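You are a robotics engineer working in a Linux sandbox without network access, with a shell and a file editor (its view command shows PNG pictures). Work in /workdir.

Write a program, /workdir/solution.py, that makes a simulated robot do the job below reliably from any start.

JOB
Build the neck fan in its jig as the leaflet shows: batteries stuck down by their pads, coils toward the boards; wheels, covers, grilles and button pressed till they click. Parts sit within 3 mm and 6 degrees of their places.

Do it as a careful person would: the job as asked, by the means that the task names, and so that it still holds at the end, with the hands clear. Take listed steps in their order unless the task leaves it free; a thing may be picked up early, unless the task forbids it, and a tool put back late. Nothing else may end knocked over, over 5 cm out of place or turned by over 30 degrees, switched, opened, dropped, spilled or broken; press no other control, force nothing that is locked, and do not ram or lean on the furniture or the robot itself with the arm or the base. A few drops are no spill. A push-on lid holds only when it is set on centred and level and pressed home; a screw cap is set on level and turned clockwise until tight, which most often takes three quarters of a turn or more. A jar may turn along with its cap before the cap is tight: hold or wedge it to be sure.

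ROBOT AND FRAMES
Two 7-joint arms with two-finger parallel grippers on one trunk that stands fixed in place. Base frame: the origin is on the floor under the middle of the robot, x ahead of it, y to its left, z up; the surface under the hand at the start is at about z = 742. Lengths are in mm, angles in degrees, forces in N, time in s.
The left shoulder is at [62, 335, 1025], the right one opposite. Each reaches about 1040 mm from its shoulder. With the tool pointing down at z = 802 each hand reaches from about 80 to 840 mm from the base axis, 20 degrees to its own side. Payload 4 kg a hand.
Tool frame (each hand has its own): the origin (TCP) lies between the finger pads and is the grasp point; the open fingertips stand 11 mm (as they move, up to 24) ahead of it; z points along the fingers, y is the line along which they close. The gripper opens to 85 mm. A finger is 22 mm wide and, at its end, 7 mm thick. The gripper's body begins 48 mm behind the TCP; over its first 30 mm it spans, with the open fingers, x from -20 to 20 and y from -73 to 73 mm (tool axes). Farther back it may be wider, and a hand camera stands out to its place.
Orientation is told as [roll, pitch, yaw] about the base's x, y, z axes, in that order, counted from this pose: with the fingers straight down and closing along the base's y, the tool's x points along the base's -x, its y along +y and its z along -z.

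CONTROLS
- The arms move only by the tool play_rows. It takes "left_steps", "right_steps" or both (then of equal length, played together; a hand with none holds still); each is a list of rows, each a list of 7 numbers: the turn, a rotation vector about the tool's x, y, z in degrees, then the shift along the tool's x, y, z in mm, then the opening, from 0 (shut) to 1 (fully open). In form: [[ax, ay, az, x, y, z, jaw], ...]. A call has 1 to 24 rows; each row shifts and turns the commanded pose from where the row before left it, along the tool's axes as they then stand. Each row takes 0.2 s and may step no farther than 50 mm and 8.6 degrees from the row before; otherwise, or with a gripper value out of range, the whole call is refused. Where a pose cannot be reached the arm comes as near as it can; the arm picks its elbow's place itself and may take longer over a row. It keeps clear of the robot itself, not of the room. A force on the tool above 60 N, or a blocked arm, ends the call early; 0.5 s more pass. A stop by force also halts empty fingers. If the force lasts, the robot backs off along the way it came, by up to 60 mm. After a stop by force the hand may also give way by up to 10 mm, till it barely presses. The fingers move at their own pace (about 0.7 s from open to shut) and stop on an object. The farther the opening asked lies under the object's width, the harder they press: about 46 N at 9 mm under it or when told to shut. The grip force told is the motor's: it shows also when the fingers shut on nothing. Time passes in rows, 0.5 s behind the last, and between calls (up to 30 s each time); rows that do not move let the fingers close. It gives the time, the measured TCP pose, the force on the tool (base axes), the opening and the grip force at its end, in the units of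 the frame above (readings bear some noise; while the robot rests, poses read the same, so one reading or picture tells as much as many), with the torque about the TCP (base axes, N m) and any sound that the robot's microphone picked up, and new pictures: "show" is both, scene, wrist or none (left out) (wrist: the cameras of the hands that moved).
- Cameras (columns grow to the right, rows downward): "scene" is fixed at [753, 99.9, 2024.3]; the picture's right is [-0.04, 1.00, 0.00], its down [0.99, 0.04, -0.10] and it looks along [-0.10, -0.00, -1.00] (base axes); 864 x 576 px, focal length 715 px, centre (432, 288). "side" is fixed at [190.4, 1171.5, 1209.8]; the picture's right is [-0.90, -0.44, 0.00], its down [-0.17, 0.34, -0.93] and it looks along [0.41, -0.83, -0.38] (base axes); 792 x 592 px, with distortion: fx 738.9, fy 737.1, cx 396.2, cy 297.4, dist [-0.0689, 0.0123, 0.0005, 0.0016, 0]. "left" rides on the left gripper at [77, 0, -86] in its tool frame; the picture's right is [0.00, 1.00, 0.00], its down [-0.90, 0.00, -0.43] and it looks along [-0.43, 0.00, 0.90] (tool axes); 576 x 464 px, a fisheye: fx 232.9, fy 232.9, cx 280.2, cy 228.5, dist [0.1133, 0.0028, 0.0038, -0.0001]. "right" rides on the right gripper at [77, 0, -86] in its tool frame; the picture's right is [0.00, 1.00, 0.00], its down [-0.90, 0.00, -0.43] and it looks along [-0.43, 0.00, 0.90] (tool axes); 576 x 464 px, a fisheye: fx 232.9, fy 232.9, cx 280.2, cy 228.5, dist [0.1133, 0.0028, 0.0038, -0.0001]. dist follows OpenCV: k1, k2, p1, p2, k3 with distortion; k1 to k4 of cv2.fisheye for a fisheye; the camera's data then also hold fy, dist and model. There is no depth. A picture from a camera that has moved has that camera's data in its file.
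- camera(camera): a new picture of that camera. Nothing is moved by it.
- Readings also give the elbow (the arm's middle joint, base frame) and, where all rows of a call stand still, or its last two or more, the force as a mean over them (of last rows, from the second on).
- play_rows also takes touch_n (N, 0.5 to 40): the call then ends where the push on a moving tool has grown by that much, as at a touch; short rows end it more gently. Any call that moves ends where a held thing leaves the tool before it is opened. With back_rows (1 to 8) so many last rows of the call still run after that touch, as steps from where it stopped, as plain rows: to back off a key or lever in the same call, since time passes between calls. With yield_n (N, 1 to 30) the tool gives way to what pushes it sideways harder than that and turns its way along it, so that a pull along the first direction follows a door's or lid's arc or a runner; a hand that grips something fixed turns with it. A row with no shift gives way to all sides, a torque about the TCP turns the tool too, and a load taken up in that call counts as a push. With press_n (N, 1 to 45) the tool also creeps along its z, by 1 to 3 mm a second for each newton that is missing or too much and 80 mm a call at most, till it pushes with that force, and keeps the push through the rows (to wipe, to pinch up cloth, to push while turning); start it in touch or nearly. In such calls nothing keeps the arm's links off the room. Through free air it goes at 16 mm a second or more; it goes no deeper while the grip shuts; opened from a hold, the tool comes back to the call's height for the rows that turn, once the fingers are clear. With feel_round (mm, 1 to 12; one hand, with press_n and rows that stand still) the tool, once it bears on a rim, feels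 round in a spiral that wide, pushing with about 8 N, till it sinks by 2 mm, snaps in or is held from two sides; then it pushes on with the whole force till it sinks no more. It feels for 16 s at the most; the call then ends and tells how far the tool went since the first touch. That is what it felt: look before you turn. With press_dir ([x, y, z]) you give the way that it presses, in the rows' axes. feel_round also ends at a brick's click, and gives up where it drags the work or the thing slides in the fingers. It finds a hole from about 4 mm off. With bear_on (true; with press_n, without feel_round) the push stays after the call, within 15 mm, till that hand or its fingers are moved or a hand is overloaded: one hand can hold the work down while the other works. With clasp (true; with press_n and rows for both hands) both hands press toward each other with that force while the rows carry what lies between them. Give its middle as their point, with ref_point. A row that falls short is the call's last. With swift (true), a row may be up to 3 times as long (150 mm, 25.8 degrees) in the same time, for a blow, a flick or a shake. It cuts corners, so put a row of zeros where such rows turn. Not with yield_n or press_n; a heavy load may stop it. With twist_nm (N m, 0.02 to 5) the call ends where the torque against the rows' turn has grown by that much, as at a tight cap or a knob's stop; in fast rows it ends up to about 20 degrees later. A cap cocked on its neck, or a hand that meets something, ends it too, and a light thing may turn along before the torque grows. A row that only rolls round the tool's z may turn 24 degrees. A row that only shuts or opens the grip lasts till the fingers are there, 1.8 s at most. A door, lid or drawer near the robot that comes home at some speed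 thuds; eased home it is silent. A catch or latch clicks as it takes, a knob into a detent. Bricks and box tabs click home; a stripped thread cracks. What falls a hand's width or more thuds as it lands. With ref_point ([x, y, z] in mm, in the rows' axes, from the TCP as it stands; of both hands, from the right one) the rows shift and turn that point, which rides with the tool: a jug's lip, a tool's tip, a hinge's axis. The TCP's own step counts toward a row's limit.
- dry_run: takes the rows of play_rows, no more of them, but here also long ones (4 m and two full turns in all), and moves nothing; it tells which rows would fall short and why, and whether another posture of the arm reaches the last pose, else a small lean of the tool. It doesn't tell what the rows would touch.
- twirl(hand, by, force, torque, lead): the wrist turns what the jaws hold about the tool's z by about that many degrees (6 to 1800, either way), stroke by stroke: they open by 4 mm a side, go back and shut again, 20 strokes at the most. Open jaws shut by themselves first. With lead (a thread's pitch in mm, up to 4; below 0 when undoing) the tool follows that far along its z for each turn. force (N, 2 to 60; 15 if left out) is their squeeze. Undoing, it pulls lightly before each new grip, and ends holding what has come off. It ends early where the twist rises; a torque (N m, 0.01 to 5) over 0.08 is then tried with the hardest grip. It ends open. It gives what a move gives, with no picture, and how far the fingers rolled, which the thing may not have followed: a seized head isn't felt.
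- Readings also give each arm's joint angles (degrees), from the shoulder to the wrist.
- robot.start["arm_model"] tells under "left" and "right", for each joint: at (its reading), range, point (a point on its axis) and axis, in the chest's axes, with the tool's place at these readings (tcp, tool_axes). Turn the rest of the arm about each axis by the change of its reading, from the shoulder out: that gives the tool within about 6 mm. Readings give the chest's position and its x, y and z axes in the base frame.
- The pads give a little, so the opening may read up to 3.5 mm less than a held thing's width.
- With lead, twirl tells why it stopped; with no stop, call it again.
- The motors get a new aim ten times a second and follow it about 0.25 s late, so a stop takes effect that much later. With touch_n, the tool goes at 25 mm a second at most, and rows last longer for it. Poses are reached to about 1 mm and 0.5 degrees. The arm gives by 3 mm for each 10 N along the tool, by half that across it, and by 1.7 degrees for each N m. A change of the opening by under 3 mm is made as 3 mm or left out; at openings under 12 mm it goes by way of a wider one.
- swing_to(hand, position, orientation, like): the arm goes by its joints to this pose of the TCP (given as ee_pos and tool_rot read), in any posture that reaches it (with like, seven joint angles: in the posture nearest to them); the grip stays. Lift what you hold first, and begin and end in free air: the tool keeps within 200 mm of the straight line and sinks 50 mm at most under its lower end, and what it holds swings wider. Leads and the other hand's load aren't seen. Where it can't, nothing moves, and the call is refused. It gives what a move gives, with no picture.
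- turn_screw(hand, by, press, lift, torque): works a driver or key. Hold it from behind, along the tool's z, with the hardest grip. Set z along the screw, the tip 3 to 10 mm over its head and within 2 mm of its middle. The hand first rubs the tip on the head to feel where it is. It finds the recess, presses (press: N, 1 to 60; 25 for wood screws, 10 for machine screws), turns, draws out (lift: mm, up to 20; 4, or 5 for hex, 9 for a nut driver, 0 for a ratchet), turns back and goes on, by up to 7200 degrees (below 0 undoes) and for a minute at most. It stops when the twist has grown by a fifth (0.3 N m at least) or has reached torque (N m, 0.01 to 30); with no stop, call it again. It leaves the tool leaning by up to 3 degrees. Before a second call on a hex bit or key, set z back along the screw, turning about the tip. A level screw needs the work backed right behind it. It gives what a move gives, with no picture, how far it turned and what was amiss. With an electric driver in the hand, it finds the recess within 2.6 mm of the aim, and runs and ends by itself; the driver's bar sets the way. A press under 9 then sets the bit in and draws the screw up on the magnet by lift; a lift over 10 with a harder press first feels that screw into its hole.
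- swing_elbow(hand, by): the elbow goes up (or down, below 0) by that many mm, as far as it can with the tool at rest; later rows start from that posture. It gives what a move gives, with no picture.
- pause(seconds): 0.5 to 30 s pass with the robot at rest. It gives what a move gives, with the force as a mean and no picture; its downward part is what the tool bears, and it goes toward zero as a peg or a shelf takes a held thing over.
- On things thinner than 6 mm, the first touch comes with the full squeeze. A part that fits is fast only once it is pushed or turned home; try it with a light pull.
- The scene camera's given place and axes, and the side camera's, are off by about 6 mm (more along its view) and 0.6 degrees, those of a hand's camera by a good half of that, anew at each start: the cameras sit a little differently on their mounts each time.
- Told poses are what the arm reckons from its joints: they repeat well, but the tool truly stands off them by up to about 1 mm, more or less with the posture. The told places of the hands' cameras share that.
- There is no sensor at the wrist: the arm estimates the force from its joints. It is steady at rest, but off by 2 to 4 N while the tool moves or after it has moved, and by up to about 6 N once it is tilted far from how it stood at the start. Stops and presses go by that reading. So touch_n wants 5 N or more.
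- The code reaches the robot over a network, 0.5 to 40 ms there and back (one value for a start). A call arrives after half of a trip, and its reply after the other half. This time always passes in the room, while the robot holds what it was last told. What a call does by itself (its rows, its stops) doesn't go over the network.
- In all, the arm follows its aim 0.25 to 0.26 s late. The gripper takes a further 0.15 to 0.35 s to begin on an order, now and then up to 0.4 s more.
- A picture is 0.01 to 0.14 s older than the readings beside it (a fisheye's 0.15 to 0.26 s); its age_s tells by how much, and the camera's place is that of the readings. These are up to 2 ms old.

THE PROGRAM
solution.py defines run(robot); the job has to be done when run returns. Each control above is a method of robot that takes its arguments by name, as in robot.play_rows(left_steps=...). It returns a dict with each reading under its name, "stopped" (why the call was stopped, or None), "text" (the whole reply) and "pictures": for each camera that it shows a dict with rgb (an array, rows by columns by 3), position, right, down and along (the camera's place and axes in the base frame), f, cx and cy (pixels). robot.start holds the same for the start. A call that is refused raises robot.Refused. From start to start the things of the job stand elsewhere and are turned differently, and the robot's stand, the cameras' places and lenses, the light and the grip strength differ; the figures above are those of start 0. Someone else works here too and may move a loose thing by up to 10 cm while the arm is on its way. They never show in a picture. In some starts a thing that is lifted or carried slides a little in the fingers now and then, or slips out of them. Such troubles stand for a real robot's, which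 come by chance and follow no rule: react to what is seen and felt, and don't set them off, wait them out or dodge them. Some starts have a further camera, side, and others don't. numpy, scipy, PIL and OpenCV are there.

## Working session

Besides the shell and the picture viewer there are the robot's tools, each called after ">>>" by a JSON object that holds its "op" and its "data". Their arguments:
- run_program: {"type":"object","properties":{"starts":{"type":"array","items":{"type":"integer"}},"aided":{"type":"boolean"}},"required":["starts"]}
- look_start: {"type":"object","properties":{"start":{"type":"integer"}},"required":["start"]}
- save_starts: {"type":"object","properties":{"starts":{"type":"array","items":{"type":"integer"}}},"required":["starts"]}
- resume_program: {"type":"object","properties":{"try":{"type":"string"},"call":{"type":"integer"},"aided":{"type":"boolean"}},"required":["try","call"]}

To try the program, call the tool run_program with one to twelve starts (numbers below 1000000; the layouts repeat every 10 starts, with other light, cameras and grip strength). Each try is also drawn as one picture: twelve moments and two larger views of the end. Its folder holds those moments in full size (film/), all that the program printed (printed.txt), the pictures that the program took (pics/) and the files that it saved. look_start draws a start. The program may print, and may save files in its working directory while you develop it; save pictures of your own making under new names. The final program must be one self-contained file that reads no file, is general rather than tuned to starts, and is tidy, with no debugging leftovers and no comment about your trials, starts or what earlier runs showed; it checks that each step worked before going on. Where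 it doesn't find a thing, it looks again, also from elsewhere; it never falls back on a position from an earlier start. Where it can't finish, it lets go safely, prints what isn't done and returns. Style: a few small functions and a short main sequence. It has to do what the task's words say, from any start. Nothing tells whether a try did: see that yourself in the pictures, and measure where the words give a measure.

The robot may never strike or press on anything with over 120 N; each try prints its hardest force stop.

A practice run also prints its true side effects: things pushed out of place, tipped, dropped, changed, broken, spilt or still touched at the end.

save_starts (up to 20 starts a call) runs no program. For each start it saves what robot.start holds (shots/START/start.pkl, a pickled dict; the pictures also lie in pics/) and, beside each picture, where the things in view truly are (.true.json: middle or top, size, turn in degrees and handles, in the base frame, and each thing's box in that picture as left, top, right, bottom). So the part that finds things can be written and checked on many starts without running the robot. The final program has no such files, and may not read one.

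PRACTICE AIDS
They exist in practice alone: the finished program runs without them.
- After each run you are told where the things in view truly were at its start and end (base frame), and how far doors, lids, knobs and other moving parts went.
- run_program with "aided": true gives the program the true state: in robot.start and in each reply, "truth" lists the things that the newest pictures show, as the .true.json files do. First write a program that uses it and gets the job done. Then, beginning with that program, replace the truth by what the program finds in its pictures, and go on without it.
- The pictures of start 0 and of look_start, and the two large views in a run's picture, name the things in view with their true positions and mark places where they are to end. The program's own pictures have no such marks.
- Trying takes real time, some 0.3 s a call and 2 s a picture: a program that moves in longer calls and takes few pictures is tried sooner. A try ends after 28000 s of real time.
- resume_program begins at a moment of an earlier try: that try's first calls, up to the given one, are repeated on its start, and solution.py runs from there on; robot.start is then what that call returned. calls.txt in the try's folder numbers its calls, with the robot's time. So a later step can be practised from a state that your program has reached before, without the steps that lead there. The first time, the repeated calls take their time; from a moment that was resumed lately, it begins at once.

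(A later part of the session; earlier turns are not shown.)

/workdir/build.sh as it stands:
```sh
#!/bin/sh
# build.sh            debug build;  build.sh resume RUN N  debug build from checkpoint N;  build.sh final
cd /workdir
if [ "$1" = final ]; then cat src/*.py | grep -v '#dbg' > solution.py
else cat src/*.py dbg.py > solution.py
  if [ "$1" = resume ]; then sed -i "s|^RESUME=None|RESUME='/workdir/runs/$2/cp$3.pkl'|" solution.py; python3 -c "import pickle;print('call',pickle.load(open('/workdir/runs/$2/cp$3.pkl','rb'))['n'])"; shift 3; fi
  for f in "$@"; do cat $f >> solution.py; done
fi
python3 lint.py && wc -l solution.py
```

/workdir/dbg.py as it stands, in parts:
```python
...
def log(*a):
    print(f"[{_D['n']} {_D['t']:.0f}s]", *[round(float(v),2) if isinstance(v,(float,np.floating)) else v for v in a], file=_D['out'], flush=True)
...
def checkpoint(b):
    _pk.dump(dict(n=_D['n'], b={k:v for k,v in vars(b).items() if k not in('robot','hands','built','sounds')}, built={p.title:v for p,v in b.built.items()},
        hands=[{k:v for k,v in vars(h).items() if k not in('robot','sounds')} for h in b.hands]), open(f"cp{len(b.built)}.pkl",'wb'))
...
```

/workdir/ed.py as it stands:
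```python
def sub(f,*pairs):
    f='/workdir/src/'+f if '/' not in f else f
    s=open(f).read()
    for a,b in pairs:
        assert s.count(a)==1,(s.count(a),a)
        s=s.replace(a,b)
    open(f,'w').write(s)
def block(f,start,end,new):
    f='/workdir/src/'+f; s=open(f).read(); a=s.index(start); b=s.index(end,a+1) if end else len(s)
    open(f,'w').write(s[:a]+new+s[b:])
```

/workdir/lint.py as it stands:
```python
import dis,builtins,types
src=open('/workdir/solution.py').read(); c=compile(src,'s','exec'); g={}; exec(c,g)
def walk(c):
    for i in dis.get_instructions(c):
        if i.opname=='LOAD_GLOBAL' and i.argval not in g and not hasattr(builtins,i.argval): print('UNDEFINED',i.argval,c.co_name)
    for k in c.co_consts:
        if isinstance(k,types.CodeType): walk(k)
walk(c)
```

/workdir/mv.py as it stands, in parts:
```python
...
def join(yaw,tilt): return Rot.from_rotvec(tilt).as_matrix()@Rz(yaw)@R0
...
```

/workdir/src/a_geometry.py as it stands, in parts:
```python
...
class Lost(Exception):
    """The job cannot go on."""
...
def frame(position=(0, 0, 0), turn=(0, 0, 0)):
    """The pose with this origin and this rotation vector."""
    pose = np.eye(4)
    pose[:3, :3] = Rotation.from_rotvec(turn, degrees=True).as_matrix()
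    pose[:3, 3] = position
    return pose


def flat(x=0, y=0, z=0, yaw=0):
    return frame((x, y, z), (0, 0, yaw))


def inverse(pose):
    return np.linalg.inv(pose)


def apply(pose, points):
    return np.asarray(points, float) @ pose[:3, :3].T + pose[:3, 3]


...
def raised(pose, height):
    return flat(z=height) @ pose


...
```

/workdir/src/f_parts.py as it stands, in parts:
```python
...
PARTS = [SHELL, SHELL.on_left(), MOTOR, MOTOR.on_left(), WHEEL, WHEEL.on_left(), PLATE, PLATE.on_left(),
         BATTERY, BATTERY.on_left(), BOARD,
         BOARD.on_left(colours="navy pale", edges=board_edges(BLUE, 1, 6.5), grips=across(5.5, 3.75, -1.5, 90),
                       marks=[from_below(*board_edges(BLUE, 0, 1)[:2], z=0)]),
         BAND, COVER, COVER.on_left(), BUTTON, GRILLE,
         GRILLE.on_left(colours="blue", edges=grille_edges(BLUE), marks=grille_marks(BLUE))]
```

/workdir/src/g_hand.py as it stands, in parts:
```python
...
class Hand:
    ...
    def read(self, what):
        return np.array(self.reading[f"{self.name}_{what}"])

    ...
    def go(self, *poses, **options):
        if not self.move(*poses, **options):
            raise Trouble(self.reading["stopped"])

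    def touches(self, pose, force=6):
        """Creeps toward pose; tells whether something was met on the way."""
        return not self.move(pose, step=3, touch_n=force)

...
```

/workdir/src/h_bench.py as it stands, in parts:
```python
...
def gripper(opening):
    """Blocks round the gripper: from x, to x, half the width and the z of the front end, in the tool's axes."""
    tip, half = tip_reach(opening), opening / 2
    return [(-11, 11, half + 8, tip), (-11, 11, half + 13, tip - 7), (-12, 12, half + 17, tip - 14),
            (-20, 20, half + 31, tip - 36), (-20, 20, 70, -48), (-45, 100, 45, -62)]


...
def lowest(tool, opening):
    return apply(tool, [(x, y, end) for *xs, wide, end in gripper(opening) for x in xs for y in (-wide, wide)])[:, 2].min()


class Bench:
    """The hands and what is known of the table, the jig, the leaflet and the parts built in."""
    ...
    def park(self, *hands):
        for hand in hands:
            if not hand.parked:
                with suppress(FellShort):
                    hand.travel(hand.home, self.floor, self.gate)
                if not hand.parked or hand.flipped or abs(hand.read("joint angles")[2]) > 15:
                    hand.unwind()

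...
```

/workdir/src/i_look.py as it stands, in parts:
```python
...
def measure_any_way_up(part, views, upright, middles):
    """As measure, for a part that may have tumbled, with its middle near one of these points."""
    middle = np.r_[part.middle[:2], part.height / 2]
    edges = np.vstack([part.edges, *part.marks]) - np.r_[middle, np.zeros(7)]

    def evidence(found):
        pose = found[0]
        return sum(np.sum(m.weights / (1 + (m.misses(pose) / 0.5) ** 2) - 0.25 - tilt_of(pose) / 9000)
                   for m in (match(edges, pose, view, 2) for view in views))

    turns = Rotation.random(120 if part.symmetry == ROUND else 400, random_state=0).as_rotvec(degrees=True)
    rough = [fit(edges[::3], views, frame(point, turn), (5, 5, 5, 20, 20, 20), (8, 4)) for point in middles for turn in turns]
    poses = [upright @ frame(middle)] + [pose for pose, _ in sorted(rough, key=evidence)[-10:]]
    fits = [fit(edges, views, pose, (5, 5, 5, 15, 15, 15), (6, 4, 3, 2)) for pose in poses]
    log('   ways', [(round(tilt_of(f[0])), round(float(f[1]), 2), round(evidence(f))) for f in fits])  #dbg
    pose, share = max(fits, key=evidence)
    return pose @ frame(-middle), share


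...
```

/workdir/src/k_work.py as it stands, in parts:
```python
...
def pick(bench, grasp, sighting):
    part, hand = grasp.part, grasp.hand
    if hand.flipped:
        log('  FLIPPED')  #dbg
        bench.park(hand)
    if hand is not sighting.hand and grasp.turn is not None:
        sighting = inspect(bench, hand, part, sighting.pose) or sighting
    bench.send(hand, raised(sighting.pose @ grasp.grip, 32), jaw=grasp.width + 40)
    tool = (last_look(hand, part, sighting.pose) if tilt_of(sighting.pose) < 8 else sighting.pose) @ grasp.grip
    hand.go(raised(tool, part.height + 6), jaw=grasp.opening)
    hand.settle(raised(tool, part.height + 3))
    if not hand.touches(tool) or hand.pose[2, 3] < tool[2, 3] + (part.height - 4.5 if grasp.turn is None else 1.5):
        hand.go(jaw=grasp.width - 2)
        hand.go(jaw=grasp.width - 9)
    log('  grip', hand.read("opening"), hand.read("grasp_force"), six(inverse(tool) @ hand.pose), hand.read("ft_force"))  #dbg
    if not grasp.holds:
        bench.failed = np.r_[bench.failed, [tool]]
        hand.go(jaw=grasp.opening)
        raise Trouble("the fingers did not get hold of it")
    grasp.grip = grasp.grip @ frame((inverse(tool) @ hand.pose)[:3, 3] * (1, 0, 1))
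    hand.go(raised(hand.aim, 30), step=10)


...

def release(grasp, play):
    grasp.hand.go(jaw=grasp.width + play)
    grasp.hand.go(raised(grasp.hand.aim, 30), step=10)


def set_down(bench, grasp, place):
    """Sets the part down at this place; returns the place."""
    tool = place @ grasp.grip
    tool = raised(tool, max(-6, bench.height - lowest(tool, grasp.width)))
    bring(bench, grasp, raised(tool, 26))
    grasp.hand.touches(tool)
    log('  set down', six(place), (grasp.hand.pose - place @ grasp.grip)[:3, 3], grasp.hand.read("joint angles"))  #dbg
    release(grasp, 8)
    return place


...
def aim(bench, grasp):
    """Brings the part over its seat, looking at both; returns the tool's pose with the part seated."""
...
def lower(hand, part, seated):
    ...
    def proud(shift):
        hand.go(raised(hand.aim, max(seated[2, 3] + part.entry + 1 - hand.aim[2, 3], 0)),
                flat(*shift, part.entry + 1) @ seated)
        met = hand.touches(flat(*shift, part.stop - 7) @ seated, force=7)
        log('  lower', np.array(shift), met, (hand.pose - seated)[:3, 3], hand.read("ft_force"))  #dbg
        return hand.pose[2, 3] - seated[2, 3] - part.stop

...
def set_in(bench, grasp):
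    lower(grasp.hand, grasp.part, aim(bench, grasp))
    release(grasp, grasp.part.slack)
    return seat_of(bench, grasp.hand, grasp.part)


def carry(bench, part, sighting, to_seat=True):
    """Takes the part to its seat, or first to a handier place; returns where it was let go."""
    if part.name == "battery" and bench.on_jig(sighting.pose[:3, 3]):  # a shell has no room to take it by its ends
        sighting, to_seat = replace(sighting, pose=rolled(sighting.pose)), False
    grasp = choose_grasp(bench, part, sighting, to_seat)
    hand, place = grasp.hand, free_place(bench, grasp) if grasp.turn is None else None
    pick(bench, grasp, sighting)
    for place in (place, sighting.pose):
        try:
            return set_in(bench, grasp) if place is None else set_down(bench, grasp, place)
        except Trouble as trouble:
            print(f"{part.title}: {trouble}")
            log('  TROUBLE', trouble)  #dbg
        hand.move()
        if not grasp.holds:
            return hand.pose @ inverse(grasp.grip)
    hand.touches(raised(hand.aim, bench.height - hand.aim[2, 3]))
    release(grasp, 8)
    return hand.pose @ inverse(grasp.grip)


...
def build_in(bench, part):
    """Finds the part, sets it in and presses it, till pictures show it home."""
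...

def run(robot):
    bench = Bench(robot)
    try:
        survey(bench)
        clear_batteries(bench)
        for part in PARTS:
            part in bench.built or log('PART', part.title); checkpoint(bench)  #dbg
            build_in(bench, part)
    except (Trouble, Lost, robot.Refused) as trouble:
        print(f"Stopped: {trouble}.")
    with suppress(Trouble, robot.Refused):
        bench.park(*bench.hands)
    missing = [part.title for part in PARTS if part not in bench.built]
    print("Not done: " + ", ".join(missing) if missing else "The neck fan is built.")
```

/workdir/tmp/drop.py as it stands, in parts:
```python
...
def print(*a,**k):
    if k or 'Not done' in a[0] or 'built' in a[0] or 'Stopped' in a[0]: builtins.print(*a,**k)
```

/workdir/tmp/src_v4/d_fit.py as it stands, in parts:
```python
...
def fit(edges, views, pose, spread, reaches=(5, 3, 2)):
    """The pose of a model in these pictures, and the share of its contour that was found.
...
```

```bash
cd /workdir && cat final.py; cat runs/038_start7*/printed.txt | sort | uniq -c | sort -rn | head -50; grep -h END runs/038_*/out.txt; df -h /workdir | tail -1
```

```text
from dev import *
import os
# true offsets from the seats at the last picture with truth
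for d in sorted(glob.glob('runs/'+sys.argv[1])):
    if not os.path.exists(d+'/keep.pkl'): continue
    P=pickle.load(open(d+'/keep.pkl','rb'))['pics']; T=P[-1]['truth']; out=[]
    if not T: continue
    for side in ('right','left'):
        S=[truepose(t) for t in T if side+' bare' in t['name']]
        if not S: continue
        for nm,key in (('motor','motor'),('wheel','wheel'),('window plate','plate'),('battery','battery'),('board','board'),('cover','cover')):
            p=PT[side+' '+nm]; C=[np.r_[six(inverse(S[0]@flat(*p.seat))@truepose(t)),t['tilt']] for t in T if key in t['name']]
            if not C: continue
            c=min(C,key=lambda c:length(c[:3])); y=0 if p.symmetry==1 else (c[5]+p.symmetry/2)%p.symmetry-p.symmetry/2
            if length(c[:3])>1.9 or abs(y)>2.9 or c[6]>2: out.append(f"{side[0]} {key} {c[:3].round(1)} {y:.0f} tilt {c[6]:.0f}")
    print(d[5:],open(d+'/out.txt').read().count("'snap')"),'snaps','; '.join(out))
     10 The neck fan is built.
      3 right grille: it slipped out of the fingers
      2 left window plate: it slipped out of the fingers
      1 right window plate: it slipped out of the fingers
      1 right wheel: it slipped out of the fingers
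      1 right motor: it is no longer where it was
      1 right cover: it is no longer where it was
      1 right board: it slipped out of the fingers
      1 right board: it is no longer where it was
      1 left shell: it slipped out of the fingers
      1 left shell: it slid in the fingers
      1 left shell: it is no longer where it was
      1 left cover: it slipped out of the fingers
[1189 2048s] END real 1715 cpu 132 pics 259
[1142 1896s] END real 1569 cpu 106 pics 254
[1112 1813s] END real 1472 cpu 86 pics 240
[1132 1864s] END real 1620 cpu 93 pics 246
[1032 1666s] END real 1391 cpu 88 pics 223
[1184 2046s] END real 1691 cpu 116 pics 261
[1181 2012s] END real 1669 cpu 111 pics 261
[1273 2140s] END real 1873 cpu 147 pics 269
[1136 1896s] END real 1563 cpu 97 pics 246
[1242 2108s] END real 1817 cpu 108 pics 266
/dev/vda        252G   11G   71G  13% /
```

```bash
cd /workdir && cp -r src src_038 && grep -n "def lowest" -A3 src/h_bench.py && grep -n "rough = " -B1 -A1 src/i_look.py && python3 - <<'EOF'
from ed import *
sub('h_bench.py',("""    return apply(tool, [(x, y, end) for *xs, wide, end in gripper(opening) for x in xs for y in (-wide, wide)])[:, 2].min()
""","""    corners = [(x, y, end) for *xs, wide, end in gripper(opening) for x in xs for y in (-wide, wide)]
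    return apply(tool, corners)[:, 2].min()
"""))
sub('i_look.py',("""    rough = [fit(edges[::3], views, frame(point, turn), (5, 5, 5, 20, 20, 20), (8, 4)) for point in middles for turn in turns]
""","""    rough = [fit(edges[::3], views, frame(point, turn), (5, 5, 5, 20, 20, 20), (8, 4))
             for point in middles for turn in turns]
"""))
sub('k_work.py',("""def release(grasp, play):
    grasp.hand.go(jaw=grasp.width + play)
    grasp.hand.go(raised(grasp.hand.aim, 30), step=10)
""",'''def release(hand, opening):
    hand.go(jaw=opening)
    hand.go(raised(hand.aim, 30), step=10)


def let_go(bench):
    """Lowers whatever a hand still holds till it rests on something, and lets go of it."""
    for hand in bench.hands:
        if hand.read("grasp_force") > 12 and hand.read("opening") > hand.jaw + 1:
            hand.touches(raised(hand.aim, bench.height - hand.aim[2, 3]))
            release(hand, hand.read("opening") + 11)
'''),
("""    grasp.hand.touches(tool)
    release(grasp, 8)
""","""    grasp.hand.touches(tool)
    release(grasp.hand, grasp.width + 8)
"""),
("release(grasp, grasp.part.slack)","release(grasp.hand, grasp.width + grasp.part.slack)"),
("""        if not grasp.holds:
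            return hand.pose @ inverse(grasp.grip)
    hand.touches(raised(hand.aim, bench.height - hand.aim[2, 3]))
    release(grasp, 8)
    return hand.pose @ inverse(grasp.grip)
""","""        if not grasp.holds:
            break
    let_go(bench)
    return hand.pose @ inverse(grasp.grip)
"""),
("""            log('  TROUBLE', trouble)  #dbg
    raise Lost(f"the {part.title} could not""","""            log('  TROUBLE', trouble)  #dbg
            let_go(bench)
    raise Lost(f"the {part.title} could not"""))
block('k_work.py','def run(robot):',None,'''def succeeds(step, bench):
    """Tries a step up to three times; tells whether it worked."""
    for _ in range(3):
        try:
            step(bench)
            return True
        except Trouble as trouble:
            print(trouble)
            let_go(bench)
            bench.park(*bench.hands)
    return False


def run(robot):
    bench = Bench(robot)
    try:
        if not succeeds(survey, bench):
            raise Lost("the jig was not found")
        succeeds(clear_batteries, bench)
        for part in PARTS:
            part in bench.built or log('PART', part.title); checkpoint(bench)  #dbg
            build_in(bench, part)
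    except (Trouble, Lost, robot.Refused) as trouble:
        print(f"Stopped: {trouble}.")
    with suppress(Trouble, robot.Refused):
        let_go(bench)
        bench.park(*bench.hands)
    missing = [part.title for part in PARTS if part not in bench.built]
    print("Not done: " + ", ".join(missing) if missing else "The neck fan is built.")
''')
EOF
grep -n "release(" src/*.py dbg.py; grep -n "left the tool" -B3 -A6 runs/038_start77/out.txt | cut -c1-220 | head -60; sed -n 1,5p runs/038_start77/calls.txt | cut -c1-400
```

```text
22:def lowest(tool, opening):
23-    return apply(tool, [(x, y, end) for *xs, wide, end in gripper(opening) for x in xs for y in (-wide, wide)])[:, 2].min()
24-
25-
76-    turns = Rotation.random(120 if part.symmetry == ROUND else 400, random_state=0).as_rotvec(degrees=True)
77:    rough = [fit(edges[::3], views, frame(point, turn), (5, 5, 5, 20, 20, 20), (8, 4)) for point in middles for turn in turns]
78-    poses = [upright @ frame(middle)] + [pose for pose, _ in sorted(rough, key=evidence)[-10:]]
src/k_work.py:47:def release(grasp, play):
src/k_work.py:59:    release(grasp, 8)
src/k_work.py:137:    release(grasp, grasp.part.slack)
src/k_work.py:158:    release(grasp, 8)
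125-[435 738s]   grasp right turn -270 pitch 0 cost 0.1 0.11 [  0.76 505.4  774.68   0.    -0.     4.58]
126-[438 743s]   last look [-0.25  0.    0.13  0.    0.   -0.05] 0.98
127-[446 751s]   grip 13.2 40.5 [ 0.2  -0.15 -0.29  0.1   0.2   0.08] [-2.1  0.1  2. ]
128:[448 756s]   STOP stopped in row 17 (right hand): the held thing left the tool; the commanded pose is now the measured one
129-[448 756s]   TROUBLE it slipped out of the fingers
130-[458 770s]    spots right window plate [(0.61, 556.0, -126.0, 747.0), (0.42, 556.0, -123.0, 759.0), (0.23, 557.0, -112.0, 771.0), (0.2, 556.0, -61.0, 793.0)]
131-[458 770s]   seen right window plate right [ 555.75 -121.98    8.55    3.02  -19.07   80.91] 0.95
132-[470 790s]    ways [(19, 0.87, 775), (19, 0.87, 775), (19, 0.87, 775), (19, 0.87, 775), (19, 0.87, 775), (19, 0.87, 775), (19, 0.87, 775), (19, 0.87, 775), (19, 0.87, 775), (19, 0.87, 775), (19, 0.87, 775)]
133-[470 790s]   any way [ 555.77 -122.05    8.08  -18.79   -3.24  170.8 ] tilt 19.07 0.87
134-[470 790s]   grasp right turn None pitch 0 cost 44.33 48.16 [ 21.88 534.34 780.71  17.77  -6.92  73.92]
--
237-[745 1276s]     true held control board [-1.58 -5.41 23.19] 0
238-[745 1276s]     TURNED control board [688.0, -434.0, 751.0] 110.0 0 [688.0, -434.0, 753.0] 108.0 0 play_rows {'right_steps': (array([0., 0., 0.]), 0.0776470588235294)}
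239-[746 1277s]   grip 8.4 29.1 [-0.22 -0.24 -0.57 -0.2  -0.2   0.18] [-2.3  1.6  3.1]
240:[748 1281s]   STOP stopped in row 9 (right hand): the held thing left the tool; the commanded pose is now the measured one
241-[748 1281s]   TROUBLE it slipped out of the fingers
242-[758 1295s]    spots right board [(0.69, 687.0, -362.0, 747.0), (0.04, 685.0, -297.0, 747.0), (0.01, 695.0, -386.0, 747.0), (0.01, 662.0, -287.0, 747.0)]
243-[758 1295s]   seen right board right [ 687.36 -362.56    0.2     0.      0.   -143.8 ] 0.77
244-[770 1316s]    ways [(1, 0.75, 305), (1, 0.75, 305), (1, 0.75, 305), (1, 0.75, 305), (1, 0.75, 305), (1, 0.75, 305), (1, 0.75, 305), (1, 0.75, 305), (1, 0.75, 305), (1, 0.75, 305), (1, 0.75, 305)]
245-[770 1316s]   any way [ 687.53 -362.43    0.37    0.23    0.61 -143.61] tilt 0.65 0.75
246-[770 1316s]   grasp right turn 0 pitch 0 cost 3.36 4.25 [ -3.37 625.21 775.32   0.    -0.   -50.43]
1 7.9 s swing_to
2 15.6 s swing_to
3 15.6 s camera
4 21.6 s play_rows
5 22.3 s play_rowsTraceback (most recent call last):
  File "<stdin>", line 10, in <module>
  File "/workdir/ed.py", line 5, in sub
    assert s.count(a)==1,(s.count(a),a)
           ^^^^^^^^^^^^^
AssertionError: (0, '    grasp.hand.touches(tool)\n    release(grasp, 8)\n')
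```

```bash
cd /workdir && sed -n 47,62p src/k_work.py && python3 - <<'EOF'
from ed import *
sub('k_work.py',("""def release(grasp, play):
    grasp.hand.go(jaw=grasp.width + play)
    grasp.hand.go(raised(grasp.hand.aim, 30), step=10)
""",'''def release(hand, opening):
    hand.go(jaw=opening)
    hand.go(raised(hand.aim, 30), step=10)


def let_go(bench):
    """Lowers whatever a hand still holds till it rests on something, and lets go of it."""
    for hand in bench.hands:
        if hand.read("grasp_force") > 12 and hand.read("opening") > hand.jaw + 1:
            hand.touches(raised(hand.aim, bench.height - hand.aim[2, 3]))
            release(hand, hand.read("opening") + 11)
'''),
("release(grasp, grasp.part.slack)","release(grasp.hand, grasp.width + grasp.part.slack)"),
("""        if not grasp.holds:
            return hand.pose @ inverse(grasp.grip)
    hand.touches(raised(hand.aim, bench.height - hand.aim[2, 3]))
    release(grasp, 8)
    return hand.pose @ inverse(grasp.grip)
""","""        if not grasp.holds:
            break
    let_go(bench)
    return hand.pose @ inverse(grasp.grip)
"""),
("""    release(grasp, 8)
""","""    release(grasp.hand, grasp.width + 8)
"""),
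("""            log('  TROUBLE', trouble)  #dbg
    raise Lost(f"the {part.title} could not""","""            log('  TROUBLE', trouble)  #dbg
            let_go(bench)
    raise Lost(f"the {part.title} could not"""))
block('k_work.py','def run(robot):',None,'''def succeeds(step, bench):
    """Tries a step up to three times; tells whether it worked."""
    for _ in range(3):
        try:
            step(bench)
            return True
        except Trouble as trouble:
            print(trouble)
            let_go(bench)
            bench.park(*bench.hands)
    return False


def run(robot):
    bench = Bench(robot)
    try:
        if not succeeds(survey, bench):
            raise Lost("the jig was not found")
        succeeds(clear_batteries, bench)
        for part in PARTS:
            part in bench.built or log('PART', part.title); checkpoint(bench)  #dbg
            build_in(bench, part)
    except (Trouble, Lost, robot.Refused) as trouble:
        print(f"Stopped: {trouble}.")
    with suppress(Trouble, robot.Refused):
        let_go(bench)
        bench.park(*bench.hands)
    missing = [part.title for part in PARTS if part not in bench.built]
    print("Not done: " + ", ".join(missing) if missing else "The neck fan is built.")
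''')
EOF
./build.sh final; awk 'length>120{print FILENAME": "FNR": "length}' solution.py; diff <(cat src_038/*.py | grep -v '#dbg') solution.py
python3 - <<'EOF'
import ast,re
s=open('/workdir/solution.py').read(); t=ast.parse(s)
names=[n.name for n in ast.walk(t) if isinstance(n,(ast.FunctionDef,ast.ClassDef))]
for n in t.body:
    if isinstance(n,ast.Assign):
        for x in ast.walk(n.targets[0]):
            if isinstance(x,ast.Name): names.append(x.id)
    if isinstance(n,(ast.Import,ast.ImportFrom)): names+= [a.asname or a.name for a in n.names]
print('unused',[n for n in names if len(re.findall(r'\b'+n+r'\b',s))<2])
for f in ast.walk(t):
    if isinstance(f,ast.FunctionDef):
        st={x.id for x in ast.walk(f) if isinstance(x,ast.Name) and isinstance(x.ctx,ast.Store)}|{a.arg for a in f.args.args}
        ld={x.id for x in ast.walk(f) if isinstance(x,ast.Name) and isinstance(x.ctx,ast.Load)}
        if st-ld-{'_','self'}: print(f.name,st-ld)
print(re.findall(r'open\(|truth|pickle|log\(|#dbg',s))
EOF
```

```text
def release(grasp, play):
    grasp.hand.go(jaw=grasp.width + play)
    grasp.hand.go(raised(grasp.hand.aim, 30), step=10)


def set_down(bench, grasp, place):
    """Sets the part down at this place; returns the place."""
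    tool = place @ grasp.grip
    tool = raised(tool, max(-6, bench.height - lowest(tool, grasp.width)))
    bring(bench, grasp, raised(tool, 26))
    grasp.hand.touches(tool)
    log('  set down', six(place), (grasp.hand.pose - place @ grasp.grip)[:3, 3], grasp.hand.read("joint angles"))  #dbg
    release(grasp, 8)
    return place


1422 solution.py
736c736,737
<     return apply(tool, [(x, y, end) for *xs, wide, end in gripper(opening) for x in xs for y in (-wide, wide)])[:, 2].min()
---
>     corners = [(x, y, end) for *xs, wide, end in gripper(opening) for x in xs for y in (-wide, wide)]
>     return apply(tool, corners)[:, 2].min()
927c928,929
<     rough = [fit(edges[::3], views, frame(point, turn), (5, 5, 5, 20, 20, 20), (8, 4)) for point in middles for turn in turns]
---
>     rough = [fit(edges[::3], views, frame(point, turn), (5, 5, 5, 20, 20, 20), (8, 4))
>              for point in middles for turn in turns]
1211,1213c1213,1223
< def release(grasp, play):
<     grasp.hand.go(jaw=grasp.width + play)
<     grasp.hand.go(raised(grasp.hand.aim, 30), step=10)
---
> def release(hand, opening):
>     hand.go(jaw=opening)
>     hand.go(raised(hand.aim, 30), step=10)
> 
> 
> def let_go(bench):
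>     """Lowers whatever a hand still holds till it rests on something, and lets go of it."""
>     for hand in bench.hands:
>         if hand.read("grasp_force") > 12 and hand.read("opening") > hand.jaw + 1:
>             hand.touches(raised(hand.aim, bench.height - hand.aim[2, 3]))
>             release(hand, hand.read("opening") + 11)
1222c1232
<     release(grasp, 8)
---
>     release(grasp.hand, grasp.width + 8)
1295c1305
<     release(grasp, grasp.part.slack)
---
>     release(grasp.hand, grasp.width + grasp.part.slack)
1313,1315c1323,1324
<             return hand.pose @ inverse(grasp.grip)
<     hand.touches(raised(hand.aim, bench.height - hand.aim[2, 3]))
<     release(grasp, 8)
---
>             break
>     let_go(bench)
1371a1381
>             let_go(bench)
1384a1395,1407
> def succeeds(step, bench):
>     """Tries a step up to three times; tells whether it worked."""
>     for _ in range(3):
>         try:
>             step(bench)
>             return True
>         except Trouble as trouble:
>             print(trouble)
>             let_go(bench)
>             bench.park(*bench.hands)
>     return False
> 
> 
1388,1389c1411,1413
<         survey(bench)
<         clear_batteries(bench)
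---
>         if not succeeds(survey, bench):
>             raise Lost("the jig was not found")
>         succeeds(clear_batteries, bench)
1394a1419
>         let_go(bench)
unused ['__post_init__']
lower {'met'}
proud {'met'}
['log(']
```

```bash
cd /workdir && grep -n "met" src/k_work.py && python3 - <<'EOF'
import re
s=open('/workdir/src/k_work.py').read()
s=s.replace("        met = hand.touches(flat(*shift","        hand.touches(flat(*shift")
s=re.sub(r"(log\([^\n]*?), met,",r"\1,",s)
open('/workdir/src/k_work.py','w').write(s)
EOF
grep -n "met\b" src/k_work.py
cat > tmp/letgo.py <<'EOF'

def aim(bench, grasp):
    h=grasp.hand
    print('holding', h.read('grasp_force'), h.read('opening'), h.jaw)
    o=[x for x in bench.hands if x is not h][0]
    o.go(jaw=0); print('shut on nothing', o.read('grasp_force'), o.read('opening'), o.jaw)
    raise Lost('test')
EOF
./build.sh resume 038_start73 0 tmp/letgo.py
```

```text
10:    spread = (3, 3, 0.2, FIXED, FIXED, FIXED if part.symmetry == ROUND else 1)
53:    """Lowers whatever a hand still holds till it rests on something, and lets go of it."""
75:    turns = (0.1, 3, 3) if part.radius > 30 else (0.1, 0.3, FIXED if part.symmetry == ROUND else 1)
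120:    """Lowers the part into its seat, trying a little to each side while it bears on something."""
124:        met = hand.touches(flat(*shift, part.stop - 7) @ seated, force=7)
125:        log('  lower', np.array(shift), met, (hand.pose - seated)[:3, 3], hand.read("ft_force"))  #dbg
129:        raise Trouble("something is in its way")
176:    off = off @ flat(yaw=-part.symmetry * round(yaw_of(off) / part.symmetry))
call 85
1510 solution.py
```

>>> {"op": "resume_program", "data": {"try": "038_start73", "call": 85, "aided": true}}

```text
start 73: the program ran to its end; ended at 231 s after 27 calls; force stops 0; side effects: none; picture: runs/039_start73/film.png
truly, at the start (base frame, mm): left bare shell middle [476.0, 27.0, 759.0], turned -171.0 degrees; blower motor middle [627.0, 367.0, 754.0], turned 133.0 degrees; window plate middle [522.0, 430.0, 752.0], turned 82.0 degrees; padded battery middle [668.0, -307.0, 757.0], turned 59.0 degrees; charging board middle [655.0, 103.0, 752.0], turned -35.0 degrees; right bare shell middle [388.0, -191.0, 759.0], turned 0.0 degrees; blower motor middle [606.0, -471.0, 754.0], turned -168.0 degrees; window plate middle [695.0, -529.0, 752.0], turned -178.0 degrees; padded battery middle [738.0, -215.0, 763.0], turned 91.0 degrees; control board middle [731.0, -315.0, 752.0], turned 169.0 degrees; neck band middle [717.0, 252.0, 754.0], turned -174.0 degrees; blower wheel middle [690.0, 471.0, 754.0], turned 141.0 degrees; left shell cover middle [481.0, 257.0, 755.0], turned -102.0 degrees; blue intake grille middle [932.0, 283.0, 752.0], turned 26.0 degrees; blower wheel middle [815.0, -329.0, 754.0], turned -97.0 degrees; right shell cover middle [391.0, -434.0, 757.0], turned -30.0 degrees
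truly, at the end (base frame, mm): left bare shell middle [476.0, 27.0, 759.0], turned -171.0 degrees; blower motor middle [627.0, 367.0, 754.0], turned 133.0 degrees; window plate middle [522.0, 430.0, 752.0], turned 82.0 degrees; padded battery middle [668.0, -307.0, 757.0], turned 59.0 degrees; charging board middle [655.0, 103.0, 752.0], turned -35.0 degrees; right bare shell middle [388.0, -191.0, 759.0], turned 0.0 degrees; blower motor middle [606.0, -471.0, 754.0], turned -168.0 degrees; window plate middle [695.0, -529.0, 752.0], turned -178.0 degrees; padded battery middle [391.0, -11.0, 757.0], turned 104.0 degrees; control board middle [731.0, -315.0, 752.0], turned 169.0 degrees; neck band middle [717.0, 252.0, 754.0], turned -174.0 degrees; blower wheel middle [690.0, 471.0, 754.0], turned 141.0 degrees; left shell cover middle [481.0, 257.0, 755.0], turned -102.0 degrees; blue intake grille middle [932.0, 283.0, 752.0], turned 26.0 degrees; blower wheel middle [815.0, -329.0, 754.0], turned -97.0 degrees; right shell cover middle [391.0, -434.0, 757.0], turned -30.0 degrees
holding 24.2 49.7 43
shut on nothing 27.6 0.0 0
Stopped: test.
Not done: right shell, left shell, right motor, left motor, right wheel, left wheel, right window plate, left window plate, right battery, left battery, right board, left board, neck band, right cover, left cover, right button, right grille, left grille
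```

```bash
cd /workdir && ./build.sh final && md5sum solution.py && grep -c "dbg" solution.py; tail -16 solution.py
```

```text
1422 solution.py
fc81d378e84ef37c992e7246aeed154b  solution.py
0

def run(robot):
    bench = Bench(robot)
    try:
        if not succeeds(survey, bench):
            raise Lost("the jig was not found")
        succeeds(clear_batteries, bench)
        for part in PARTS:
            build_in(bench, part)
    except (Trouble, Lost, robot.Refused) as trouble:
        print(f"Stopped: {trouble}.")
    with suppress(Trouble, robot.Refused):
        let_go(bench)
        bench.park(*bench.hands)
    missing = [part.title for part in PARTS if part not in bench.built]
    print("Not done: " + ", ".join(missing) if missing else "The neck fan is built.")
```

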